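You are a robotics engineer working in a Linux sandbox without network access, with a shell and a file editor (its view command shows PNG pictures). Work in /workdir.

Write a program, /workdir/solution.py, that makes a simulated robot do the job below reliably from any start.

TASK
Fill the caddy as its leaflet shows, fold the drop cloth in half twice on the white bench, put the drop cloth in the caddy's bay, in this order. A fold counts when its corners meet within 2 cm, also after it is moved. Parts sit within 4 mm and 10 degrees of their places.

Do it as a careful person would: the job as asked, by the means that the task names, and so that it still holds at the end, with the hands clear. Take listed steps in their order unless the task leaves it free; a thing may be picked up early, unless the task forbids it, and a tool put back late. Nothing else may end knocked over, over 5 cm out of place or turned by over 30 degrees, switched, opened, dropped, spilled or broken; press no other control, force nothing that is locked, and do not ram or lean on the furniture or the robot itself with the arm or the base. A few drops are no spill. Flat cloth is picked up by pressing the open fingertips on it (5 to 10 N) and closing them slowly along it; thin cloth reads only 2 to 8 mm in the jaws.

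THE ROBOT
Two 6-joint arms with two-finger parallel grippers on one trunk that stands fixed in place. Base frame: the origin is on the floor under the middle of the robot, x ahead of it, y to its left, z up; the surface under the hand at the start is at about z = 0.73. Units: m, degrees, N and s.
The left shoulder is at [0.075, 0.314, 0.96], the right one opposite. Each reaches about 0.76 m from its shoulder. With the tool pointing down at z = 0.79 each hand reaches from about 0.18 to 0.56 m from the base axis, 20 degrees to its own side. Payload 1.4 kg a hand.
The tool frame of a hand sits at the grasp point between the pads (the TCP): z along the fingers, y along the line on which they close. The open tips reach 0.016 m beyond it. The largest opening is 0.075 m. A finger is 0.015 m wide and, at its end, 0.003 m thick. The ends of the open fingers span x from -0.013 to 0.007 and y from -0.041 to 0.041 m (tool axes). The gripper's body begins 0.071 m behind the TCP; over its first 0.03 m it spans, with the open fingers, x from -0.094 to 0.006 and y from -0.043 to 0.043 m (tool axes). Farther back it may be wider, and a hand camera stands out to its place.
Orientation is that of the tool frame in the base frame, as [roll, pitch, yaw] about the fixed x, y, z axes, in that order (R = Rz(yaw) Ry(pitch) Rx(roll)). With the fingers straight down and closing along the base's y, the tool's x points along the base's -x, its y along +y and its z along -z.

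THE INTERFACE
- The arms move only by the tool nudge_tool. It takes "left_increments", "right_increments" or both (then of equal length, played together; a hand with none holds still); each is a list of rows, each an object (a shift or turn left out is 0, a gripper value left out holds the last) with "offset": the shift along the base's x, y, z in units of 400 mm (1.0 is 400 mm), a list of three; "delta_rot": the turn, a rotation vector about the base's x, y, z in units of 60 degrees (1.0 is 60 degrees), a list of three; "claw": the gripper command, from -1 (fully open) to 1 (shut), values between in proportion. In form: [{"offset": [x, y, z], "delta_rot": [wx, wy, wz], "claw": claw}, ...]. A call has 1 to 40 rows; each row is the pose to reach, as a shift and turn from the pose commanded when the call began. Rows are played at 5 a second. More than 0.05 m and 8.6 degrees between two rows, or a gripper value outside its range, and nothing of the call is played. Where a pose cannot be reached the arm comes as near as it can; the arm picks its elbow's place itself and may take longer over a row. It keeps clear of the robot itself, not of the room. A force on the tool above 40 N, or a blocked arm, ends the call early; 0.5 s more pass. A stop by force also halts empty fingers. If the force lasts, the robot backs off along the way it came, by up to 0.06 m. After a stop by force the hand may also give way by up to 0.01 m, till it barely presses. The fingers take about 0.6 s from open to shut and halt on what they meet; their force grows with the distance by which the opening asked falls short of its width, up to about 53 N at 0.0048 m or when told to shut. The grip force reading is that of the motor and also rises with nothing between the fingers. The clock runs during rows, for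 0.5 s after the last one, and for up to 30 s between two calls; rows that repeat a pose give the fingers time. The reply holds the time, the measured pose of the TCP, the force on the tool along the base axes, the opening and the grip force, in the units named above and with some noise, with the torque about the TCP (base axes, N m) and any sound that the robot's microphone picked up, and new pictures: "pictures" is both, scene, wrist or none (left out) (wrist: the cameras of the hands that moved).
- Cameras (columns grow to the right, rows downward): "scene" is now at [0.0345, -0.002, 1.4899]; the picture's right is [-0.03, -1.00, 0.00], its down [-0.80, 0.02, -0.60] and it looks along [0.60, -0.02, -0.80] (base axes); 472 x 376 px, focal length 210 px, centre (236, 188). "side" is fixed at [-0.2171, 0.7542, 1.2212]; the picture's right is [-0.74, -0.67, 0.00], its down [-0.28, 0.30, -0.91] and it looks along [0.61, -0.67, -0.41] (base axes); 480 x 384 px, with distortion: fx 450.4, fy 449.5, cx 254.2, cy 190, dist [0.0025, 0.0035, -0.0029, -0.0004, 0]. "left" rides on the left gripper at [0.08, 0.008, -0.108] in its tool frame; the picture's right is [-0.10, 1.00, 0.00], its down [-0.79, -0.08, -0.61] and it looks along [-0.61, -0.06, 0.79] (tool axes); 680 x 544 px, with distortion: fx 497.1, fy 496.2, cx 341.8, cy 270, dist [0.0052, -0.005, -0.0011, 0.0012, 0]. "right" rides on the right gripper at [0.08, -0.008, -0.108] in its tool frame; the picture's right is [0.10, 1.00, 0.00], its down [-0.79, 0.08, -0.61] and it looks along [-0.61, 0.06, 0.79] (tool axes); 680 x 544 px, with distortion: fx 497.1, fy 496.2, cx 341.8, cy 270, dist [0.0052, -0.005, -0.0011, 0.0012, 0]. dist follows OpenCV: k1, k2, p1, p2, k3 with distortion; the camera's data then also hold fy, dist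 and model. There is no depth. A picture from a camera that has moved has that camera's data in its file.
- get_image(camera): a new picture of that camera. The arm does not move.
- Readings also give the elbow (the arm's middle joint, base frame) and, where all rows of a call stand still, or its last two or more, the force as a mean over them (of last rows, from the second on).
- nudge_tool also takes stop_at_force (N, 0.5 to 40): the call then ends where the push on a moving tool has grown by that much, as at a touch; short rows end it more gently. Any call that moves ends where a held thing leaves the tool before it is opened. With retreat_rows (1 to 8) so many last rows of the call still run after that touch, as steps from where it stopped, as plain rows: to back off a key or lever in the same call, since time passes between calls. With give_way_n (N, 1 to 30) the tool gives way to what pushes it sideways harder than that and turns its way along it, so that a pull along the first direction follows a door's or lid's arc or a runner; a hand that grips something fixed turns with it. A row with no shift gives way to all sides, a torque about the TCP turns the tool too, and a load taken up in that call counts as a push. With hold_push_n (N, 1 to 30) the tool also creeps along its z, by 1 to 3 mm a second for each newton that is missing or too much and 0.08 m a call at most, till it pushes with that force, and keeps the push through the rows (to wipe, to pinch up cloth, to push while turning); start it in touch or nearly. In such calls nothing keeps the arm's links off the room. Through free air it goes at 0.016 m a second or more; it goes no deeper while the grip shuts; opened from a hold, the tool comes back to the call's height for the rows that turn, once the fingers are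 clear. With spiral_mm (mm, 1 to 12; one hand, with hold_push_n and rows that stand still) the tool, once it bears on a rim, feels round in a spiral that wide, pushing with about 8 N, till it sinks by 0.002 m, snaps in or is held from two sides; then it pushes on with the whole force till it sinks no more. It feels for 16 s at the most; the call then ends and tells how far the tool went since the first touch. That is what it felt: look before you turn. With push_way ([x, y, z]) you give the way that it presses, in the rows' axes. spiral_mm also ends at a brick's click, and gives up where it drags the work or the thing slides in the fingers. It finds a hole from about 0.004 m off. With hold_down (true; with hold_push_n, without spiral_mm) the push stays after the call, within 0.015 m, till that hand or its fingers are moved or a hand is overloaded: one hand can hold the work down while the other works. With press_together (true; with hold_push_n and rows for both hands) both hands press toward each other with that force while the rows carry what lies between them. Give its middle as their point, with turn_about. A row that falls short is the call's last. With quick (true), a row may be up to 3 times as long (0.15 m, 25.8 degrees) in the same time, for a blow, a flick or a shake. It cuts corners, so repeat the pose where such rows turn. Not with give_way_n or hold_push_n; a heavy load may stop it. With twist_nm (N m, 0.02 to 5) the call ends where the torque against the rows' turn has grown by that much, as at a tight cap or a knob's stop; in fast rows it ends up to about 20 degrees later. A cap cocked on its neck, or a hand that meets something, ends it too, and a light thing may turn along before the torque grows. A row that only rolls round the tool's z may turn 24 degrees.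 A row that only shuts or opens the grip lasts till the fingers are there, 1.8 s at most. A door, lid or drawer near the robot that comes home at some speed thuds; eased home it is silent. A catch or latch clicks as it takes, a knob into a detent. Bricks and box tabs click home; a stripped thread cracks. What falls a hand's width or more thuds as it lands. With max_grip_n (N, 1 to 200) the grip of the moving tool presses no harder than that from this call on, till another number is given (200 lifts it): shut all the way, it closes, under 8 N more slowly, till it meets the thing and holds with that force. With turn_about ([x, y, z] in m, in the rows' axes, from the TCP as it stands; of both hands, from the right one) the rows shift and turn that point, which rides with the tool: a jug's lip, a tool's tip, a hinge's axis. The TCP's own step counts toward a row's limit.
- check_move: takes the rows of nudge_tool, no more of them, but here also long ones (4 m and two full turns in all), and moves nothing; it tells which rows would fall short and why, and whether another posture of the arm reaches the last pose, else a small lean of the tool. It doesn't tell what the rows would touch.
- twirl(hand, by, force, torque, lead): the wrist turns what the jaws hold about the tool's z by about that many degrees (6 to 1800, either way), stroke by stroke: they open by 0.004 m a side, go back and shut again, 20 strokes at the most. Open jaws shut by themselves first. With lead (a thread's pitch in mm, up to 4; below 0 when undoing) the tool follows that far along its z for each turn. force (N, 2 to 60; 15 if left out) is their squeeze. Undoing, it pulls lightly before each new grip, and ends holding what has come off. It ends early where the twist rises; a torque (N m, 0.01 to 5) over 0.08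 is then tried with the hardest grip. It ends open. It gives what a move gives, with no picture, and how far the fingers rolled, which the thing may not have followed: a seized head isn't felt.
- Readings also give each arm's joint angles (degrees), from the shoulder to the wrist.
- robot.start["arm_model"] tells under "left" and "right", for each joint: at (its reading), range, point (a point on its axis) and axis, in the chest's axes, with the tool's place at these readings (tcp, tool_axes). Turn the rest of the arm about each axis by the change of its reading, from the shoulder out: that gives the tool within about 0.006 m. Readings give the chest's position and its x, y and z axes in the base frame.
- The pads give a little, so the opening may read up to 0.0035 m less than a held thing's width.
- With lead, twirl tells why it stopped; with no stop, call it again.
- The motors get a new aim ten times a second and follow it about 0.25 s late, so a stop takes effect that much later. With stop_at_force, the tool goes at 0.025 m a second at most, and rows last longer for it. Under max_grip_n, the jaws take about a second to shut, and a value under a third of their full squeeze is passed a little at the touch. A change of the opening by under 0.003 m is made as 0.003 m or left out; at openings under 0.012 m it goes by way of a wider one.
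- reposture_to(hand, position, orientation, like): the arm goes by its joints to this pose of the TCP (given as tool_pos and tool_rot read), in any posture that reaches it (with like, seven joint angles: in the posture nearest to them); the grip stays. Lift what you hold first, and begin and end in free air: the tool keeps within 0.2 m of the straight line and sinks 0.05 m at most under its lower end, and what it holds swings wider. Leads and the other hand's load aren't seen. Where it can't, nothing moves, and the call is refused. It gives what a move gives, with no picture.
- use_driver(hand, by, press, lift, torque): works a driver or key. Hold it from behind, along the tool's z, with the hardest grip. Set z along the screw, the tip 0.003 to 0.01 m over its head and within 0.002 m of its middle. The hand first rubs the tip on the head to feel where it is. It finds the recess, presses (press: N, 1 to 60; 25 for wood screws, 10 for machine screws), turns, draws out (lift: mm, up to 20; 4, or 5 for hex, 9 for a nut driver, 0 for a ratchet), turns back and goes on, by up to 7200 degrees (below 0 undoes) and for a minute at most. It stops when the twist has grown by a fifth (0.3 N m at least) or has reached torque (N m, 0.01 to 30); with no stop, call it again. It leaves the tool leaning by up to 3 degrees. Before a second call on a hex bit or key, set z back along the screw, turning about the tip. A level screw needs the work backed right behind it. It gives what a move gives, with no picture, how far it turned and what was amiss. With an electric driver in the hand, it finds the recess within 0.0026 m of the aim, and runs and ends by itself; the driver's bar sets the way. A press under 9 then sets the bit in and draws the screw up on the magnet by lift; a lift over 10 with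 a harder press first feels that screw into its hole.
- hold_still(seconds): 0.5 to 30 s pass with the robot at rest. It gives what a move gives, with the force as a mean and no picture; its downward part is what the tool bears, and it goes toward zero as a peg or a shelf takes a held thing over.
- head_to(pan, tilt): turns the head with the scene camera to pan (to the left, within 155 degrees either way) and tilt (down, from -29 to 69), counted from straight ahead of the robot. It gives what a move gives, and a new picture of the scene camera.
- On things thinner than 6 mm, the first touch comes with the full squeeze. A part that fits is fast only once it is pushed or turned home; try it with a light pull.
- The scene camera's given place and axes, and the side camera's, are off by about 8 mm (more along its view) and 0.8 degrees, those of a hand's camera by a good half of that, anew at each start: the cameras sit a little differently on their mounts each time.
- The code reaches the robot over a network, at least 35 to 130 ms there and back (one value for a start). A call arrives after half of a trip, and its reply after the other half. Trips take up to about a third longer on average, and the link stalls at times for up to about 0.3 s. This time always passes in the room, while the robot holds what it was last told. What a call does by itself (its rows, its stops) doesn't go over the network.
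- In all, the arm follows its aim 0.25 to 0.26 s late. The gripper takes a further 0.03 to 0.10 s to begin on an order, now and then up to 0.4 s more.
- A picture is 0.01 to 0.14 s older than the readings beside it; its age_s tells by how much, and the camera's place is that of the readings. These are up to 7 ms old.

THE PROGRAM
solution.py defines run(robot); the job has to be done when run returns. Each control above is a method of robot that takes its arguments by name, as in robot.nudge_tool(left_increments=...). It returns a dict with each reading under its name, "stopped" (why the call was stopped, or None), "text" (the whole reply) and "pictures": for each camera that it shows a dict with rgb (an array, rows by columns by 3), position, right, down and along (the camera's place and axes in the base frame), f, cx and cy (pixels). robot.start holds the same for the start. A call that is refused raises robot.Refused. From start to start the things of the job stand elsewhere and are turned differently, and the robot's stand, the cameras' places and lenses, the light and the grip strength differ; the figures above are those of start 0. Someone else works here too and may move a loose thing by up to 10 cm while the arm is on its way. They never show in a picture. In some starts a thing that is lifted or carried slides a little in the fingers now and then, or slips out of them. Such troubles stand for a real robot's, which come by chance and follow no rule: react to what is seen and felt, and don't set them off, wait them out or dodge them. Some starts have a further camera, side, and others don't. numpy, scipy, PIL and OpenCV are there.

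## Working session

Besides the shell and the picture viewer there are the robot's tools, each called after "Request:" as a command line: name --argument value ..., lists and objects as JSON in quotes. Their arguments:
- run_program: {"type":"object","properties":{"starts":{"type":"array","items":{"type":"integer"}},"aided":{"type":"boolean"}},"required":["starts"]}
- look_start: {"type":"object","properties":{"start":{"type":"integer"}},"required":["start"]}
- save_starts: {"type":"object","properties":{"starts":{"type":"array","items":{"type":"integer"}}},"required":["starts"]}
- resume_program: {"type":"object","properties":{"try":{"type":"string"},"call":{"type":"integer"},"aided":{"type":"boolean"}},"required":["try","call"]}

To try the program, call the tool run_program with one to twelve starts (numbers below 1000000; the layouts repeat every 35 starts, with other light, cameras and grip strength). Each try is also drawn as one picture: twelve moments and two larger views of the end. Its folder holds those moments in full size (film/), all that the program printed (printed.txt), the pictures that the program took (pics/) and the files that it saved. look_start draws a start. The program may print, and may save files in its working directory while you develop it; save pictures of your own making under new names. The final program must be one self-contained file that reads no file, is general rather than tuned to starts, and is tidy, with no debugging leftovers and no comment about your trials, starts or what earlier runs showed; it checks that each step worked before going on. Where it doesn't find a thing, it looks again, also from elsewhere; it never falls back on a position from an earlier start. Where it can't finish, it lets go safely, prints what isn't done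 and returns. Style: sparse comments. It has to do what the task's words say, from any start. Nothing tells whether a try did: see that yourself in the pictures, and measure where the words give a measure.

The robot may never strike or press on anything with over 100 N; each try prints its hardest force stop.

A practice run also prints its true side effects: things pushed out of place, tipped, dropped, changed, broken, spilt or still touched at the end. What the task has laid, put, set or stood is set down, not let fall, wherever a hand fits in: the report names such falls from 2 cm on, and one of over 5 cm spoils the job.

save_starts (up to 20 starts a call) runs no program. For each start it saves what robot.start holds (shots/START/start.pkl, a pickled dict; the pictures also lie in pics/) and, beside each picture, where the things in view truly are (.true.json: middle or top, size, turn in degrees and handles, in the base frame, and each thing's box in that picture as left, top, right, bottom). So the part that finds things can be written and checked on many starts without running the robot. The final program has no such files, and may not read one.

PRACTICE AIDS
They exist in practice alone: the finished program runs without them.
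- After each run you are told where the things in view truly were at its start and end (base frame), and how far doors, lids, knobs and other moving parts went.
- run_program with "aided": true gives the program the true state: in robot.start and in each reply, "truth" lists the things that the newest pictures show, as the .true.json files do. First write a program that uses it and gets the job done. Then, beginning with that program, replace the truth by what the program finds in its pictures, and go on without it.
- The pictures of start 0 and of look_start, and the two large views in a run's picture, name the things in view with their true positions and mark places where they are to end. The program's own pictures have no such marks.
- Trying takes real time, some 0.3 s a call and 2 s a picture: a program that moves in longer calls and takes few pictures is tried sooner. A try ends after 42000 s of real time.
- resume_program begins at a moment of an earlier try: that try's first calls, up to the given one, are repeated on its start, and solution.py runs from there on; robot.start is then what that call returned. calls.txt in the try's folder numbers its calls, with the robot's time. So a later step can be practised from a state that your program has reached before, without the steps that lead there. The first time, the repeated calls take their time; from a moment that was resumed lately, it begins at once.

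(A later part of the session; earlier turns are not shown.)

```bash
cd /workdir && cat src/c_view.py src/d_marks.py
```

```text
# ------------------------------------------------------------------ vision

# Outline of a finger in the hand camera's view: x, y beyond the pad's face, z (tool axes).
FINGER = np.array([[6.6, 23.6, -52], [6.6, 7.55, -13.6], [6.5, 2.7, 14.3], [5.9, 0, 13.7],
                   [-4.4, 0, 13.7], [-17, 0, -0.4], [-56.6, 2.7, -43.9]]) / 1000


def finger_outlines(width):
    return [(FINGER + [0, width / 2, 0]) * [1, side, 1] for side in (1, -1)]


class Edges:
    """Contour samples: points, tangents, and the colour step from left to right of each (zero for any step)."""

    def __init__(self, points, tangents, step):
        self.points = np.reshape(points, (-1, 3))
        self.tangents = np.broadcast_to(tangents, self.points.shape)
        self.steps = np.broadcast_to(np.asarray(step, float), self.points.shape)

    @staticmethod
    def join(parts):
        return Edges(*(np.vstack([getattr(e, name) for e in parts]) for name in ('points', 'tangents', 'steps')))

    @staticmethod
    def line(a, b, count, step):
        a, b = np.array(a, float), np.array(b, float)
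        return Edges(a + np.outer((np.arange(count) + 1) / (count + 1), b - a), unit(b - a), step)

    @staticmethod
    def circle(centre, radius, count, step):
        a = np.arange(count) * 2 * pi / count
        return Edges(centre + radius * level(a), level(a + pi / 2), step)

    def moved(self, p, R):
        return Edges(self.points @ R.T + p, self.tangents @ R.T, self.steps)

    def __getitem__(self, index):
        return Edges(self.points[index], self.tangents[index], self.steps[index])


class View:
    """An undistorted picture with the pose of its camera."""

    def __init__(self, picture, arm=None, q=None):
        self.focal = np.array([picture['f'], picture.get('fy', picture['f'])])
        self.centre = np.array([picture['cx'], picture['cy']], float)
        lens = np.vstack([np.c_[np.diag(self.focal), self.centre], [0, 0, 1]])
        rgb = cv2.undistort(np.asarray(picture['rgb']), lens, np.array(picture.get('dist', np.zeros(5)), float))[:440]
        self.image = cv2.GaussianBlur(rgb.astype(np.float32), (0, 0), 0.7)
        self.hidden = np.ones(rgb.shape[:2], np.uint8)
        self.hidden[4:-4, 4:-4] = 0
        self.p, self.R = np.array(picture['position'], float), camera_axes(picture)
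        self.arm, self.blurs = arm, {}
        if arm:
            self.q, self.width, self.play = arm.q if q is None else q, arm.width, np.zeros(6)
            self.place()

    def tool(self):
        return self.arm.pose(self.q + self.play)

    def place(self):
        p, R = self.tool()
        self.p, self.R = p + R @ self.arm.eye[0], R @ self.arm.eye[1]

    def hide_gripper(self):
        p, R = self.tool()
        self.hidden[430:] = 1
        for outline in finger_outlines(self.width):
            uv = self.project(np.vstack([outline, outline[0] - [0.04, 0, 0]]) @ R.T + p)
            polygon = [uv.round().astype(np.int32)]
            cv2.fillPoly(self.hidden, polygon, 1)
            cv2.polylines(self.hidden, polygon, True, 1, 7)
        return self

    def without(self, parts):
        """The same view with these parts masked."""
        view = copy(self)
        view.hidden = self.hidden.copy()
        for part in parts:
            ring = (part.radius + 0.001) * level(np.arange(16) * pi / 8) @ frame_along(part.axis, unit(part.axis + NORTH + 0.3)).T
            points = np.vstack([ring + part.along(s) for s in (part.sunk, part.length)])
            if ((points - self.p) @ self.R[:, 2]).min() > 0.02:
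                cv2.fillConvexPoly(view.hidden, cv2.convexHull(self.project(points).round().astype(np.int32)), 1)
        return view

    def project(self, points):
        c = (points - self.p) @ self.R
        return c[..., :2] / np.maximum(c[..., 2:], 1e-3) * self.focal + self.centre

    def ray(self, uv):
        xy = (np.asarray(uv) - self.centre) / self.focal
        return np.concatenate([xy, np.ones_like(xy[..., :1])], -1) @ self.R.T

    def on_plane(self, uv, z):
        ray = self.ray(uv)
        return self.p + ray * (z - self.p[2]) / np.minimum(ray[..., 2:], -1e-3)

    def sample(self, uv, image=None):
        """Picture values at pixel positions, and whether these can be seen."""
        at = np.clip(uv, -9, 9999).astype(np.float32).reshape(-1, uv.shape[-2], 2)
        values = cv2.remap(self.image if image is None else image, at, None, cv2.INTER_LINEAR)
        seen = cv2.remap(self.hidden, at, None, cv2.INTER_NEAREST, borderValue=1) == 0
        return values.reshape(uv.shape[:-1] + values.shape[2:]), seen.reshape(uv.shape[:-1])

    def normals(self, edges):
        uv = self.project(edges.points)
        along = unit(self.project(edges.points + 1e-4 * edges.tangents) - uv)
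        return uv, along[:, ::-1] * [-1, 1]

    def match(self, edges, reach):
        """The strongest fitting colour step near each sample: pixel, normal, found, visible."""
        uv, normal = self.normals(edges)
        s = np.arange(-reach - 1.5, reach + 1.6, 0.5)
        colours, seen = self.sample(uv[:, None] + normal[:, None] * s[:, None])
        change = (colours[:, 4:] - colours[:, :-4]) * (seen[:, 4:] & seen[:, :-4])[..., None]
        size = norm(edges.steps, axis=1)[:, None]
        slope = np.where(size > 0, np.einsum('nsc,nc->ns', change, unit(edges.steps)), norm(change, axis=2))
        s, size = s[2:-2], np.where(size > 0, size, 50)
        peaks = (slope[:, 1:-1] >= slope[:, :-2]) & (slope[:, 1:-1] > slope[:, 2:])
        merit = np.minimum(slope, 0.3 * size) * (1 - 0.5 * (s / s[-1]) ** 2) + 0.05 * slope
        k = 1 + (merit[:, 1:-1] * peaks).argmax(1)
        i = np.arange(len(k))
        a, b, c = slope[i, k - 1], slope[i, k], slope[i, k + 1]
        offset = s[k] + 0.25 * np.clip((a - c) / np.minimum(a - 2 * b + c, -1e-6), -2, 2)
        visible = seen[:, seen.shape[1] // 2]
        found = visible & peaks[i, k - 1] & (b > np.maximum(0.1 * size[:, 0], 2.5)) & seen[i, k] & seen[i, k + 4]
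        return uv + normal * offset[:, None], normal, found, visible

    def misfit(self, points, pixels, normal):
        """Distances from matched edges in pixels, and their gradients by the points."""
        c = (points - self.p) @ self.R
        scaled = normal * self.focal / c[:, 2:]
        gradient = np.c_[scaled, -(scaled * c[:, :2]).sum(1) / c[:, 2]] @ self.R.T
        return ((self.project(points) - pixels) * normal).sum(1), gradient

    def contrast(self, uv, normal, steps, gap):
        """How well each colour step shows between two points gap pixels to either side; 0 where hidden."""
        if gap not in self.blurs:
            self.blurs[gap] = cv2.GaussianBlur(self.image, (0, 0), gap / 2).round().astype(np.uint8)
        (a, left), (b, right) = (self.sample(uv + side * gap * normal, self.blurs[gap]) for side in (-1, 1))
        weights = (steps / (0.5 * (steps ** 2).sum(-1, keepdims=True))).astype(np.float32)
        return np.clip(np.einsum('...c,...c', b - a.astype(np.float32), weights), -0.5, 1) * (left & right)

    def support(self, edges, shifts, gap):
        """How many samples of the contour show when it is shifted in space."""
        return self.contrast(self.project(edges.points + shifts[:, None]), self.normals(edges)[1], edges.steps, gap).sum(1)


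def grid(reach, step):
    """Level offsets on a square grid."""
    x = np.arange(-int(reach / step), int(reach / step) + 1) * step
    return np.stack([*np.meshgrid(x, x), np.zeros((len(x), len(x)))], -1).reshape(-1, 3)


def twist_jacobian(points, gradient, centre):
    """Derivatives by a turn about centre and by a shift of the points."""
    return np.c_[np.cross(points - centre, gradient), gradient]


def robust_step(residual, jacobian, scale, state, spread):
    """One Gauss-Newton step with Cauchy weights and a Gaussian prior round zero."""
    weight = 1 / (1 + (residual / scale) ** 2) / (2 * scale) ** 2
    normal = jacobian.T @ (jacobian * weight[:, None]) + np.diag(1 / spread ** 2)
    return -np.linalg.solve(normal, jacobian.T @ (weight * residual) + state / spread ** 2)


def fit_camera(view, edges, reaches, turn_spread, shift_spread):
    """Move the camera till the edges fit. Gives the numbers of fitting and of visible samples."""
    state, spread = np.zeros(6), np.repeat([turn_spread, shift_spread], 3)
    for reach in reaches:
        pixels, normal, found, visible = view.match(edges, reach)
        for _ in range(3):
            residual, gradient = view.misfit(edges.points[found], pixels[found], normal[found])
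            step = robust_step(residual, -twist_jacobian(edges.points[found], gradient, view.p), reach / 4, state, spread)
            state += step
            view.R, view.p = turn(step[:3]) @ view.R, view.p + step[3:]
    return (np.abs(residual) < 1).sum(), visible.sum()


def calibrate_eye(arm, pictures):
    """Find the hand camera's mount from the outline of the open fingers."""
    view = View(pictures[0])
    view.image = np.sort([View(picture).image for picture in pictures], 0)[-2]
    view.p, view.R = arm.eye
    parts = []
    for side, outline in zip((1, -1), finger_outlines(arm.width)):
        parts += [Edges.line(a, b, count, [50 * side] * 3) for a, b, count in zip(outline, outline[1:], (14, 8, 3, 4, 8, 12))]
    fitting, visible = fit_camera(view, Edges.join(parts), (30, 20, 12, 8, 5, 3, 2, 2), 0.007, 0.005)
    if fitting > 0.6 * visible:
        arm.eye = view.p, view.R
    return fitting > 0.6 * visible


# --------------------------------------------------- caddy, board and cloth

PAINTS = {'red': (170, 40, 35), 'yellow': (215, 170, 40), 'green': (45, 115, 55),
          'blue': (45, 65, 135), 'white': (225, 220, 200), 'black': (45, 42, 38)}
WHITE, WOOD, BROWN, SHADE, CREAM, STRIPE = np.array(
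    [(195, 190, 175), (205, 170, 100), (135, 97, 55), (70, 52, 28), (225, 210, 165), (85, 115, 145)], float)


def box_outline(eye, low, high, step, spacing=0.012):
    """Level edges of the outline of a box, as seen from eye."""
    corners = np.array([[low[0], low[1]], [high[0], low[1]], [high[0], high[1]], [low[0], high[1]]])
    parts = []
    for a, b in zip(corners, np.roll(corners, -1, 0)):
        z = low[2] if (eye[:2] - a) @ [b[1] - a[1], a[0] - b[0]] > 0 else high[2]
        parts.append(Edges.line([*a, z], [*b, z], int(norm(b - a) / spacing), step))
    return parts


class Landmark:
    """Something of known shape that lies flat on the bench at x, y and yaw."""

    def __init__(self, place):
        self.place = np.array(place, float)
        self.prior = self.place.copy()

    @property
    def frame(self):
        return at_height(self.place, BENCH), about(UP, self.place[2])

    def world(self, local):
        p, R = self.frame
        return np.asarray(local) @ R.T + p

    def local(self, points):
        p, R = self.frame
        return (points - p) @ R

    def edges(self, view):
        return self.shape(self.local(view.p)).moved(*self.frame)


class Caddy(Landmark):
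    TOP, RIM, FLOOR = 0.024, 0.036, 0.006
    HOLES = {colour: (-0.075 + 0.052 * (i % 3), -0.107 - 0.052 * (i // 3), 0.024) for i, colour in enumerate(PAINTS)}
    HOLES.update({i: (0.083, -0.095 - 0.038 * i, 0.024) for i in range(3)})

    def holes(self):
        return Edges.join([Edges.circle(hole, 0.01935, 48, WOOD - PAINTS[name]) if name in PAINTS else
                           Edges.circle(hole, 0.007, 24, WOOD - SHADE) for name, hole in self.HOLES.items()])

    def rims(self, eye):
        """The upper edges of the block and of the bay's walls."""
        loops = [[(x, y, z) for x, y in ((-w, b), (-w, a), (w, a), (w, b), (-w, b))] for w, a, b, z in
                 ((0.104, -0.188, -0.078, self.TOP), (0.105, -0.078, 0.188, self.RIM), (0.1, -0.073, 0.183, self.RIM))]
        loops[0] = loops[0][:5 if eye[1] < -0.078 else 4]
        return Edges.join([Edges.line(a, b, int(norm(np.subtract(a, b)) / 0.006), 0) for loop in loops for a, b in zip(loop, loop[1:])])

    def shape(self, eye):
        parts = [Edges.circle(hole, 0.01935, 20, WOOD - PAINTS[name]) if name in PAINTS else
                 Edges.circle(hole, 0.007, 8, WOOD - SHADE) for name, hole in self.HOLES.items()]
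        block = box_outline(eye, (-0.104, -0.188, 0), (0.104, -0.078, self.TOP), WHITE - 0.85 * WOOD)
        bay = box_outline(eye, (-0.105, -0.078, 0), (0.105, 0.188, self.RIM), WHITE - 0.85 * WOOD)
        return Edges.join(parts + block[:2] + block[3:] + bay[1:])


class Board(Landmark):
    TOP, BLOCKS = 0.012, (-0.052, 0, 0.052)

    def shape(self, eye):
        parts = box_outline(eye, (-0.075, -0.145, 0), (0.075, 0.145, self.TOP), WHITE - BROWN, 0.01)
        for x in self.BLOCKS:
            parts += box_outline(eye, (x - 0.015, 0.0905, 0.03), (x + 0.015, 0.1205, 0.03), (-30, -28, -20), 0.009)
        return Edges.join(parts)


class Sheet(Landmark):
    """The cloth while it lies open."""
    HALF = np.array([0.1995, 0.1472])

    def shape(self, eye):
        x, y = self.HALF
        far = eye[2] > 0.6
        parts = box_outline(eye, (-x, -y, 0.001), (x, y, 0.001), (-20, 0, 20), 0.03 if far else 0.015)
        stripes = [(0.0276, 0.048)] if far else [(0.0276, 0.034), (0.0416, 0.048)]
        step = (60, 35, -10) if far else CREAM - STRIPE
        for outer, inner in stripes:
            for low, high in ((x - inner, x - outer), (outer - x, inner - x)):
                sides = box_outline(eye, (low, -y, 0.0015), (high, y, 0.0015), step, 0.01 if far else 0.024)
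                ends = [Edges([(low + high) / 2, end * y, 0.0015], -end * EAST, step) for end in (-1, 1)]
                parts += sides + ends * 3
        return Edges.join(parts)


def sweep(mark, views, reach, step, yaws, gap):
    """For each yaw the best score and place on a grid round the landmark, best first."""
    shifts, places = grid(reach, step), []
    for yaw in yaws:
        trial = type(mark)(mark.place + [0, 0, yaw])
        score = sum(view.support(trial.edges(view), shifts, gap) for view in views)
        places.append((score.max(), type(mark)(trial.place + shifts[score.argmax()])))
    return sorted(places, key=lambda found: -found[0])


def find_landmark(guess, view, yaws):
    """Search the head camera's picture. Gives the landmark and the share of its outline that fits."""
    rough = sweep(guess, [view], 0.21, 0.01, yaws, 2.5)[:6]
    score, mark = max((sweep(mark, [view], 0.015, 0.003, radians(np.arange(-4, 5)), 1.5)[0] for _, mark in rough),
                      key=lambda found: found[0])
    return mark, score / len(mark.edges(view).points)


def adjust(sightings, arms, landmarks, scale):
    """Fit the arms' calibrations and the landmarks' places to all matched edges together."""
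    views = list({id(s[0]): s[0] for s in sightings}.values())
    blocks = [(arm, name, spread) for arm in arms for name, spread in
              (('offsets', radians([3] * 6)), ('shift', [0.012] * 3), ('tilt', [0.004, 0.004, 0.0001]))]
    blocks += [(mark, 'place', [0.015, 0.015, 0.03]) for mark in landmarks]
    blocks += [(view, 'play', radians([0.15] * 6)) for view in views]
    spread = np.concatenate([block[2] for block in blocks])
    ends = np.cumsum([len(block[2]) for block in blocks])
    at = {(id(owner), name): slice(end - len(size), end) for (owner, name, size), end in zip(blocks, ends)}
    for _ in range(3):
        residuals, jacobians = [], []
        for view, mark, local, pixels, normal in sightings:
            points = mark.world(local)
            residual, gradient = view.misfit(points, pixels, normal)
            _, _, origins, axes = view.arm.chain(view.q + view.play)
            by_joint = np.stack([-np.cross(points - o, gradient) @ a for o, a in zip(origins, axes)], 1)
            J = np.zeros((len(points), len(spread)))
            J[:, at[id(view.arm), 'offsets']] = J[:, at[id(view), 'play']] = by_joint
            J[:, at[id(view.arm), 'shift']] = -gradient
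            J[:, at[id(view.arm), 'tilt']] = -np.cross(points - origins[1], gradient)
            J[:, at[id(mark), 'place']] = twist_jacobian(points, gradient, mark.frame[0])[:, [3, 4, 2]]
            residuals.append(residual)
            jacobians.append(J)
        state = np.concatenate([getattr(owner, name) - (owner.prior if name == 'place' else 0) for owner, name, _ in blocks])
        step = robust_step(np.concatenate(residuals), np.vstack(jacobians), scale, state, spread)
        for owner, name, _ in blocks:
            setattr(owner, name, getattr(owner, name) + step[at[id(owner), name]])
        for view in views:
            view.place()


def lock_on(view, marks, reach):
    """Turn the camera to where the landmarks are in its picture. Gives the number of fitting samples."""
    view.place()
    edges, p, R = Edges.join([mark.edges(view) for mark in marks]), view.p, view.R
    shifts, results = grid(reach, 5)[:, :2], []
    for roll in (0, -0.05, 0.05) if reach > 40 else (0,):
        view.p, view.R = p, R @ about(UP, roll)
        uv, normal = view.normals(edges)
        shift = shifts[view.contrast(uv + shifts[:, None], normal, edges.steps, 6).sum(1).argmax()] / view.focal
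        view.R = view.R @ turn([shift[1], -shift[0], 0])
        results.append((*fit_camera(view, edges, (12, 8, 5, 3, 2), 0.015, 0.006), view.p, view.R))
    fitting, visible, view.p, view.R = max(results, key=lambda result: result[0])
    return fitting if fitting > max(0.45 * visible, 30) else 0


def calibrate_arm(arm, views, mark):
    """Lock on from several seed pictures; keep the calibration that explains the most. Gives that number."""
    def restore(offsets, shift, tilt, place, plays):
        arm.offsets, arm.shift, arm.tilt, mark.place = offsets, shift, tilt, place
        for view, view.play in zip(views, plays):
            view.place()

    def state():
        return arm.offsets, arm.shift, arm.tilt, mark.place, [view.play for view in views]

    blank, results = state(), [(0, state())]
    strength = {view: lock_on(view, [mark], 90) for view in views}
    order = sorted(views, key=lambda view: -strength[view])
    for seed in order[:4]:
        restore(*blank)
        sightings = []
        for view in [seed] + [view for view in order if view is not seed]:
            if lock_on(view, [mark], 35 if sightings else 90):
                sightings += sight(view, [mark])
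                adjust(sightings, [arm], [mark], 1.0)
                restore(*state())
        for reach in (5, 3) if sightings else ():
            adjust([s for view in views for s in sight(view, [mark], reach)] or sightings, [arm], [mark], reach / 4)
        results.append((sum(len(s[2]) for view in views for s in sight(view, [mark], 1.5)), state()))
    count, best = max(results, key=lambda result: result[0])
    restore(*best)
    return count


def sight(view, marks, reach=2):
    sightings = []
    for mark in marks:
        edges = mark.edges(view)
        pixels, normal, found, _ = view.match(edges, reach)
        found &= norm(edges.points - view.p, axis=1) < 0.6
        if found.sum() > 10:
            sightings.append((view, mark, mark.local(edges.points[found]), pixels[found], normal[found]))
    return sightings
```

```bash
cd /workdir && cat src/e_world.py src/f_hands.py src/p_cloth.py
```

```text
# ----------------------------------------------------------- room to move

DEPTH = 0.018


class Part:
    """A paint pot (named by its colour) or a brush (numbered), maybe sunk in a hole."""

    def __init__(self, name, foot, axis=UP, sunk=0):
        self.name, self.foot, self.axis = name, np.array(foot, float), np.array(axis, float)
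        self.is_pot, self.sunk = name in PAINTS, sunk
        self.radius, self.length = (0.015, 0.044) if self.is_pot else (0.007, 0.098)

    def __str__(self):
        return f'the {self.name} pot' if self.is_pot else f'brush {self.name + 1}'

    @property
    def upright(self):
        return self.axis[2] > 0.8

    @property
    def middle(self):
        return self.along(self.length / 2)

    def along(self, distance):
        return self.foot + np.multiply.outer(distance, self.axis)

    def moved(self, p, R):
        return Part(self.name, R @ self.foot + p, R @ self.axis, self.sunk)

    def seen_from(self, p, R):
        return Part(self.name, (self.foot - p) @ R, self.axis @ R, self.sunk)

    def reversed(self):
        return Part(self.name, self.along(self.length), -self.axis)

    def levelled(self):
        """Exactly standing or lying, if it nearly is."""
        axis = unit(self.axis * ([0, 0, 1] if abs(self.axis[2]) > 0.99 else [1, 1, 0] if abs(self.axis[2]) < 0.1 else 1))
        return Part(self.name, self.middle - axis * self.length / 2, axis, self.sunk)

    def distance(self, points):
        return cylinder_distance(points - self.middle, self.axis, self.radius, self.length)

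    def spheres(self):
        centres = self.along(np.linspace(self.radius, self.length - self.radius, int(self.length / self.radius)))
        return np.c_[centres, np.full(len(centres), 1.1 * self.radius)]


def outside(*excesses):
    return np.sqrt(sum(np.maximum(e, 0) ** 2 for e in excesses)) + np.minimum(reduce(np.maximum, excesses), 0)


def box_distance(points, low, high):
    return outside(*(np.maximum(a - x, x - b) for x, a, b in zip(np.moveaxis(points, -1, 0), low, high)))


def cylinder_distance(offsets, axis, radius, length):
    axial = offsets @ axis
    radial = np.sqrt(np.abs(np.einsum('...i,...i', offsets, offsets) - axial ** 2))
    return outside(radial - radius, np.abs(axial) - length / 2)


@cache
def hand_spheres(width):
    """The hand as spheres (x, y, z, radius) in the tool frame."""
    spheres = [(80, 0, -108, 24), (45, 0, -125, 14), (-44, 0, -120, 34), (-44, 0, -165, 42)]
    spheres += [(x, y, -86, 17) for x in (-79, -55, -31, -8) for y in (-42, -14, 14, 42)]
    for z, front, thick in ((15, -5, 3), (8, -10, 4.5), (0, -17, 5.5), (-8, -24, 7), (-17, -32, 9), (-28, -42, 14),
                            (-40, -53, 19), (-52, -66, 24), (-64, -82, 24)):
        pad = [(x, 0) for x in np.linspace(front, 6.5, 2 + int(-front / 11))]
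        back = [(6.5, thick), (front / 2, 0.7 * thick), (front, 0.3 * thick)]
        spheres += [(x, side * (500 * width + y), z, 0.5) for x, y in pad + back for side in (1, -1)]
    return np.array(spheres) / 1000


def placed(spheres, p, R):
    return spheres[:, :3] @ R.mT + p[..., None, :]


class World:
    """What is known about the bench."""

    def __init__(self, caddy, board, sheet, arms=()):
        self.arms = arms
        self.caddy, self.board, self.sheet = self.landmarks = caddy, board, sheet
        self.parts = {i: self.brush_at_home(i) for i in range(3)}
        self.done = set()

    def brush_at_home(self, i):
        return Part(i, self.board.world([0.052 * (i - 1), 0.105, Board.TOP]), sunk=DEPTH)

    def seat(self, name):
        """The part as it is to sit in the caddy."""
        return Part(name, self.caddy.world([*Caddy.HOLES[name][:2], Caddy.FLOOR]), sunk=DEPTH)

    def regions(self, points):
        """Which points lie over the bench, the cloth, the board and the caddy."""
        sheet, board, caddy = (mark.local(points)[..., :2] for mark in (self.sheet, self.board, self.caddy))
        bench = (np.abs(points[..., 0] - self.sheet.place[0]) < 0.27) & (np.abs(points[..., 1] + 0.1) < 0.7)
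        return bench, *((np.abs(at) < half).all(-1) for at, half in ((sheet, Sheet.HALF), (board, (0.075, 0.145)), (caddy, (0.105, 0.188))))

    def floor(self, points):
        bench, sheet, board, caddy = self.regions(points)
        block = caddy & (self.caddy.local(points)[..., 1] < -0.078)
        return BENCH + np.select([block, caddy, board, sheet, bench], [Caddy.TOP, Caddy.FLOOR, Board.TOP, 0.001, 0], np.nan)

    def albedo(self, points):
        """The colour of the ground as a multiple of the bench's."""
        bench, sheet, board, caddy = (region[..., None] for region in self.regions(points))
        bench = bench & (points[..., 1:2] < self.board.place[1] + 0.15)
        return np.select([caddy, board, sheet, bench], np.array(
            [(0.8, 0.69, 0.53), (0.77, 0.63, 0.44), (1.22, 1.19, 1.11), (1, 1, 1)]), np.nan)

    def distance(self, points, skip=()):
        """From points to the nearest thing other than the bench top; exact up to some centimetres."""
        def near(centre, radius):
            return box_distance(centre, low, high) < radius + 0.07

        flat = points.reshape(-1, 3).T.copy()
        low, high = flat.min(1, initial=9), flat.max(1, initial=-9)
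        sheet = self.sheet.local(points)
        gaps = [np.maximum(0.82 * (Sheet.HALF[0] + 0.02 + 0.7 * sheet[..., 2] - sheet[..., 0]), np.abs(sheet[..., 1] + 0.03) - 0.27)]
        if near(self.caddy.frame[0], 0.215):
            at = self.caddy.local(points)
            gaps += [np.maximum(box_distance(at, (-0.105, -0.078, -1), (0.105, 0.188, Caddy.RIM)),
                                -box_distance(at, (-0.1, -0.073, Caddy.FLOOR), (0.1, 0.183, 1))),
                     box_distance(at, (-0.105, -0.188, -1), (0.105, -0.078, Caddy.TOP))]
        if near(self.board.frame[0], 0.165):
            at = self.board.local(points)
            gaps += [box_distance(at, (-0.075, -0.145, -1), (0.075, 0.145, Board.TOP)),
                     box_distance(at, (-0.067, 0.09, -1), (0.067, 0.12, 0.03))]
        gaps += [part.distance(points) for name, part in self.parts.items() if name not in skip and near(part.middle, 0.03)]
        return reduce(np.minimum, gaps)

    def clearance(self, spheres, p, R, skip=()):
        points = placed(spheres, p, R)
        return (np.minimum(self.distance(points, skip), points[..., 2] - BENCH + 0.004) - spheres[:, 3]).min(-1)


def arm_spheres(posture, width):
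    """Centres and radii of spheres that cover an arm, for one or many postures."""
    p, R, (_, shoulder, elbow, knuckle, wrist, _), axes = posture
    knob = elbow + 0.06 * unit(np.cross(knuckle - elbow, axes[2]))
    links = [(a + t * (b - a), r) for a, b, r in ((shoulder, elbow, 0.04), (knob, knuckle, 0.035)) for t in (0.2, 0.4, 0.6, 0.8)]
    links += [(elbow, 0.055), (knob, 0.048), (knuckle, 0.045), (wrist, 0.04), (wrist + 0.06 * axes[4], 0.038)]
    hand = hand_spheres(width)
    hand = hand[(hand[:, 3] > 0.01) | (np.arange(len(hand)) % 7 == 0)]
    centres = np.concatenate([np.stack([centre for centre, _ in links], -2), placed(hand, p, R)], -2)
    return centres, np.r_[[r for _, r in links], hand[:, 3]]


def arms_gap(postures, width):
    """Room between the arms: the lesser of the true one and the one that the robot reckons with."""
    gaps = []
    for true in (0, 1):
        (a, ra), (b, rb) = (arm_spheres(arm.chain(q) if true else forward(arm.base, q), width) for arm, q in postures.items())
        squares = (a * a).sum(-1)[..., None] + (b * b).sum(-1)[..., None, :] - 2 * a @ b.mT
        gaps.append((np.sqrt(np.abs(squares)) - ra[:, None] - rb).min((-1, -2)))
    return np.minimum(*gaps)


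def trunk_clearance(arm, spheres, p, R):
    """Distance to the robot's own trunk: the lesser of the true one and the one that the robot reckons with."""
    points = np.array([placed(spheres, p, R) + 0.004 * EAST, placed(spheres, *forward(arm.base, arm.joints(p, R))[:2])])
    plate = box_distance(points, (-1, -0.405, 0.79), (0.167, 0.405, 0.86))
    shoulder = cylinder_distance(points - arm.base - 1.05 * UP, UP, 0.09, 0.4)
    return (np.minimum(plate, shoulder) - spheres[:, 3]).min((0, -1)) - arm.shyness


class Worker(Body):
    """Moves about the bench and looks at it."""

    def __init__(self, robot):
        super().__init__(robot)
        self.world = None

    def picture(self, arm):
        """What the arm's camera shows now."""
        pictures = self.reply.get('pictures') or {}
        if arm.name not in pictures:
            pictures = self.robot.get_image(camera=arm.name)['pictures']
        return View(pictures[arm.name], arm).hide_gripper()

    def parking(self, arm):
        out = radians(72) * arm.side
        return at_height(arm.base + 0.33 * level(out), 0.98), hand_frame(out, 0.1)

    def route(self, arm, pose, load=None, start=None):
        """The lowest joint path to the pose that keeps clear of everything."""
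        spheres = hand_spheres(max(arm.opening, arm.width))
        spheres = spheres if load is None else np.vstack([spheres, load.spheres()])
        skip = () if load is None else (load.name,)
        start = arm.q if start is None else start
        ends = arm.pose(start), pose
        best = -1, None
        for z in np.arange(min(ends[0][0][2], pose[0][2]), 1.02, 0.025):
            over = [arm.raised(p, R, z) for p, R in ends]
            try:
                rise = arm.line(over[:1], start)
                across = arm.arc(over[1], rise[-1])
                path = np.vstack([rise, across, arm.line([pose], across[-1])])
            except Trouble:
                continue
            p, R = arm.pose(path)
            wanted = np.minimum(0.02, 0.25 * np.minimum(norm(p - p[0], axis=1), norm(p - p[-1], axis=1)))
            margins = self.world.clearance(spheres, p, R, skip) - wanted, 4 * (trunk_clearance(arm, spheres, p, R) - 0.4 * wanted)
            margin = min(m.min() - min(0, m[0], m[-1]) for m in margins)
            best = max(best, (margin, path), key=lambda option: option[0])
            if margin >= -0.001:
                break
        if best[0] < -0.015:
            raise Trouble(f'no free way for the {arm.name} hand')
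        return best[1]

    def travel(self, goals, load=None, speed=1.0, **options):
        paths = {arm: self.route(arm, pose, load) for arm, pose in goals.items()}
        for idle in set(self.arms) - set(goals):
            if arms_gap({**paths, idle: idle.q}, OPEN).min() < 0.06:
                self.move({idle: self.route(idle, self.parking(idle))})
        self.move(paths, speed, **options)
        for arm, (p, _) in goals.items():
            if norm(arm.pose()[0] - p) > 0.03:
                raise Blocked(f'the {arm.name} hand was stopped on its way')

    def park(self, *arms):
        away = {arm: self.parking(arm) for arm in arms if norm(arm.pose()[0] - self.parking(arm)[0]) > 0.05}
        if away:
            self.travel(away)

    def viewpoint(self, arm, target, distance, swing, pitch, lowest=0.9, row=130):
        """The usable pose nearest to one that shows target in that row, swing degrees off the arm's direction."""
        swings, pitches, distances = (a.ravel() for a in np.meshgrid(
            np.arange(-60, 61, 15), np.arange(-25, 46, 10), np.arange(-0.09, 0.16, 0.03)))
        R = hand_frame(bearing(target - arm.base) + radians(swing + swings), radians(pitches))
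        ray = R @ arm.eye[1] @ unit(np.array([0, (row - 270) / 497, 1]))
        p = target - ray * (distance + distances)[:, None] - R @ arm.eye[0]
        cost = np.abs(swings) / 30 + np.abs(pitches - pitch) / 20 + np.abs(distances) / 0.05
        cost += 100 * ((arm.slack(p, R) < 0.08) | (p[:, 2] < lowest) | (trunk_clearance(arm, hand_spheres(OPEN), p, R) < 0.02))
        cost += 100 * (self.world.clearance(hand_spheres(OPEN), p, R) < 0.03) + 100 * (np.abs(bearing(p - arm.base)) > 1.6)
        best = cost.argmin()
        return (p[best], R[best]) if cost[best] < 100 else None

    def overview(self):
        """Rough places of caddy, board and cloth from the head camera."""
        self.move({arm: arm.arc(self.parking(arm)) for arm in self.arms}, openings={arm: OPEN for arm in self.arms})
        for pan, tilt in ((0, 56), (-12, 50), (12, 62)):
            view = View(self.call('head_to', pan=pan, tilt=tilt)['pictures']['scene'])
            found = [find_landmark(Caddy([0.47, -0.35, 0]), view, radians(np.arange(0, 360, 6))),
                     find_landmark(Board([0.42, 0.28, 0]), view, radians(np.arange(-180, 0, 6))),
                     find_landmark(Sheet([0.45, 0.05, 0]), view, radians(np.arange(-24, 25, 4)))]
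            if min(share for _, share in found) > 0.35:
                return World(*(mark for mark, _ in found), self.arms)
        raise Trouble('caddy, board and cloth were not all found')

    def look_down(self):
        """Pictures of the landmarks from high up and from many sides, with the postures."""
        world = self.world
        holes, board, sheet = world.caddy.world([0, -0.12, 0.02]), world.board.frame[0], world.sheet
        wishes = {self.left: [(board + [-0.06, 0, 0], 0.42, 0, -15), (board + [-0.14, 0.02, 0], 0.36, 10, -25),
                              (board + [0.03, 0.03, 0], 0.36, 50, -5), (board + [0.17, 0.02, 0], 0.36, 0, -15),
                              (board + [0.13, 0, 0], 0.32, -50, 5), (board + [0.1, -0.03, 0], 0.3, 30, 25),
                              (sheet.world([0.08, 0.05, 0]), 0.34, 0, 25), (sheet.world([-0.13, 0.12, 0]), 0.33, -30, 5)],
                  self.right: [(holes, 0.36, 0, -5), (holes, 0.26, -45, 5), (holes, 0.22, 0, 35), (holes, 0.24, 45, 15),
                               (sheet.world([-0.1, -0.08, 0]), 0.33, 20, 5), (sheet.world([0.1, -0.08, 0]), 0.32, -20, 25),
                               (holes, 0.2, 15, -15), (world.caddy.frame[0], 0.36, -15, 15)]}
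        shots = {arm: [] for arm in self.arms}
        for pair in zip(*wishes.values()):
            goals = {arm: self.viewpoint(arm, *wish) or self.parking(arm) for arm, wish in zip(wishes, pair)}
            if goals[self.left][0][1] - goals[self.right][0][1] < 0.25:
                goals[self.right] = self.parking(self.right)
            self.move({arm: arm.arc(pose) for arm, pose in goals.items()}, rest=1, pictures='wrist')
            for arm in goals:
                shots[arm].append((self.reply['pictures'][arm.name], arm.q))
        return shots

    def look_across(self):
        """Low pictures from where each arm reaches over to the other's side."""
        world, views = self.world, []
        for arm, mark in ((self.right, world.board), (self.left, world.caddy)):
            for x, y, pitch, swing in ((0.3, 0.02, 0.4, 0.4), (0.35, 0.08, 0.6, 0)):
                p = np.array([x, 0.5 * world.sheet.place[1] - 0.02 - y * arm.side, 0.875])
                heading = bearing(p - arm.base)
                heading += np.clip(wrap(bearing(mark.frame[0] - p) - heading), -swing, swing)
                with suppress(Trouble):
                    self.travel({arm: (p, hand_frame(heading, pitch))}, rest=1, pictures='wrist')
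                    views.append(self.picture(arm))
        return views

    def refine(self, sightings, views):
        """Adjust all to these sightings, and then to ever closer ones in the views."""
        world = self.world
        for scale in (20, 6, 2):
            adjust(sightings, self.arms, world.landmarks, scale)
        for reach in (5, 3, 2):
            sightings = [s for view in views for s in sight(view, world.landmarks, reach)]
            adjust(sightings, self.arms, world.landmarks, reach / 4)
        world.parts = {i: world.brush_at_home(i) for i in range(3)}
        return sightings

    def survey(self):
        """Calibrate both arms on the landmarks. Gives the left hand's pictures from above."""
        world, views, sightings = self.world, [], []
        for (arm, shots), mark in zip(self.look_down().items(), (world.board, world.caddy)):
            if not calibrate_eye(arm, [picture for picture, _ in shots]):
                raise Trouble(f'the {arm.name} camera does not show its fingers')
            own = [View(picture, arm, q).hide_gripper() for picture, q in shots]
            if calibrate_arm(arm, own, mark) < 150:
                raise Trouble(f'the {arm.name} camera does not show its landmark')
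            sheet = sweep(world.sheet, own, 0.04, 0.004, radians(np.arange(-4, 5)), 4)[0][1]
            sightings += [s for view in own for s in sight(view, [mark])]
            sightings += [(view, world.sheet, *rest) for view in own for _, _, *rest in sight(view, [sheet], 5)]
            views += own
        sightings = self.refine(sightings, views)
        low = [view for view in self.look_across() if lock_on(view, world.landmarks, 35)]
        log('low views', len(low))  #D
        self.refine(sightings + [s for view in low for s in sight(view, world.landmarks)], views + low)
        return [view for view in views if view.arm is self.left]


# ------------------------------------------------------------------- cloth

def attitude(heading, lean, towards=None):
    """A hand's heading, and the level vector by which its fingers lean."""
    return np.r_[heading, lean * level(heading if towards is None else towards)[:2]]


def attitude_of(R):
    lean = np.arccos(-R[2, 2]) * unit(R[:2, 2])
    return np.r_[bearing(-turn([-lean[1], lean[0], 0]) @ R[:, 0]), lean]


def tip_pose(tips, attitudes):
    """Tool poses whose fingertips rest on these points."""
    heading, x, y = np.moveaxis(attitudes, -1, 0)
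    R = turn(np.stack([y, -x, 0 * x], -1)) @ hand_frame(heading, 0)
    return tips - R @ [0.001, 0, 0.0145] + UP * 0.0055 * np.abs(R[..., 2, :1]), R


def fit_attitudes(world, tips, wishes, weights, width, rolls=None):
    """Hand attitudes along the ways of the fingertips, as near to the wishes as reach and room allow.

    With rolls, the closing lines keep these slopes. Gives the poses and the worst shortfall in metres.
    """
    arms, wish = list(tips), np.array(list(wishes.values()))
    spheres = hand_spheres(width)
    spheres = spheres[spheres[:, 2] < -0.01]

    def shortfalls(attitudes):
        poses = {arm: tip_pose(tips[arm], a) for arm, a in zip(arms, attitudes)}
        postures = {arm: arm.joints(*pose) for arm, pose in poses.items()}
        lacks = [0.025 - arms_gap(postures, width)] if len(arms) > 1 else []
        for arm, (p, R) in poses.items():
            lacks += [*(0.1 * (0.16 - margins(postures[arm]))).T, 0.016 - trunk_clearance(arm, spheres, p, R),
                      0.018 - world.clearance(spheres, p, R)]
        return np.maximum(lacks, 0), poses

    def residuals(x):
        attitudes = wish + (x - 10).reshape(wish.shape)
        lacks, poses = shortfalls(attitudes)
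        slopes = [30 * (poses[arm][1][:, 2, 1] - roll) for arm, roll in (rolls or {}).items()]
        bends = 2 * np.diff(attitudes - wish, axis=1, prepend=(attitudes - wish)[:, :1])
        return np.vstack([150 * lacks, *slopes, *((attitudes - wish) * weights).mT, *bends.mT]).T.ravel()

    x = np.full(wish.size, 10.0)
    count = wish.shape[1]
    near = np.eye(count) + np.eye(count, k=-1)
    pattern = np.tile(np.kron(near, np.ones((len(residuals(x)) // count, 3))), len(arms))
    x = least_squares(residuals, x, jac_sparsity=pattern, bounds=(8.9, 11.1), diff_step=1e-3, max_nfev=40, ftol=1e-3).x
    lacks, poses = shortfalls(wish + (x - 10).reshape(wish.shape))
    if lacks.max() > 0.004: log('   GAPS which', np.unravel_index(lacks.argmax(), lacks.shape), lacks.shape)  #D
    return poses, lacks.max()
```

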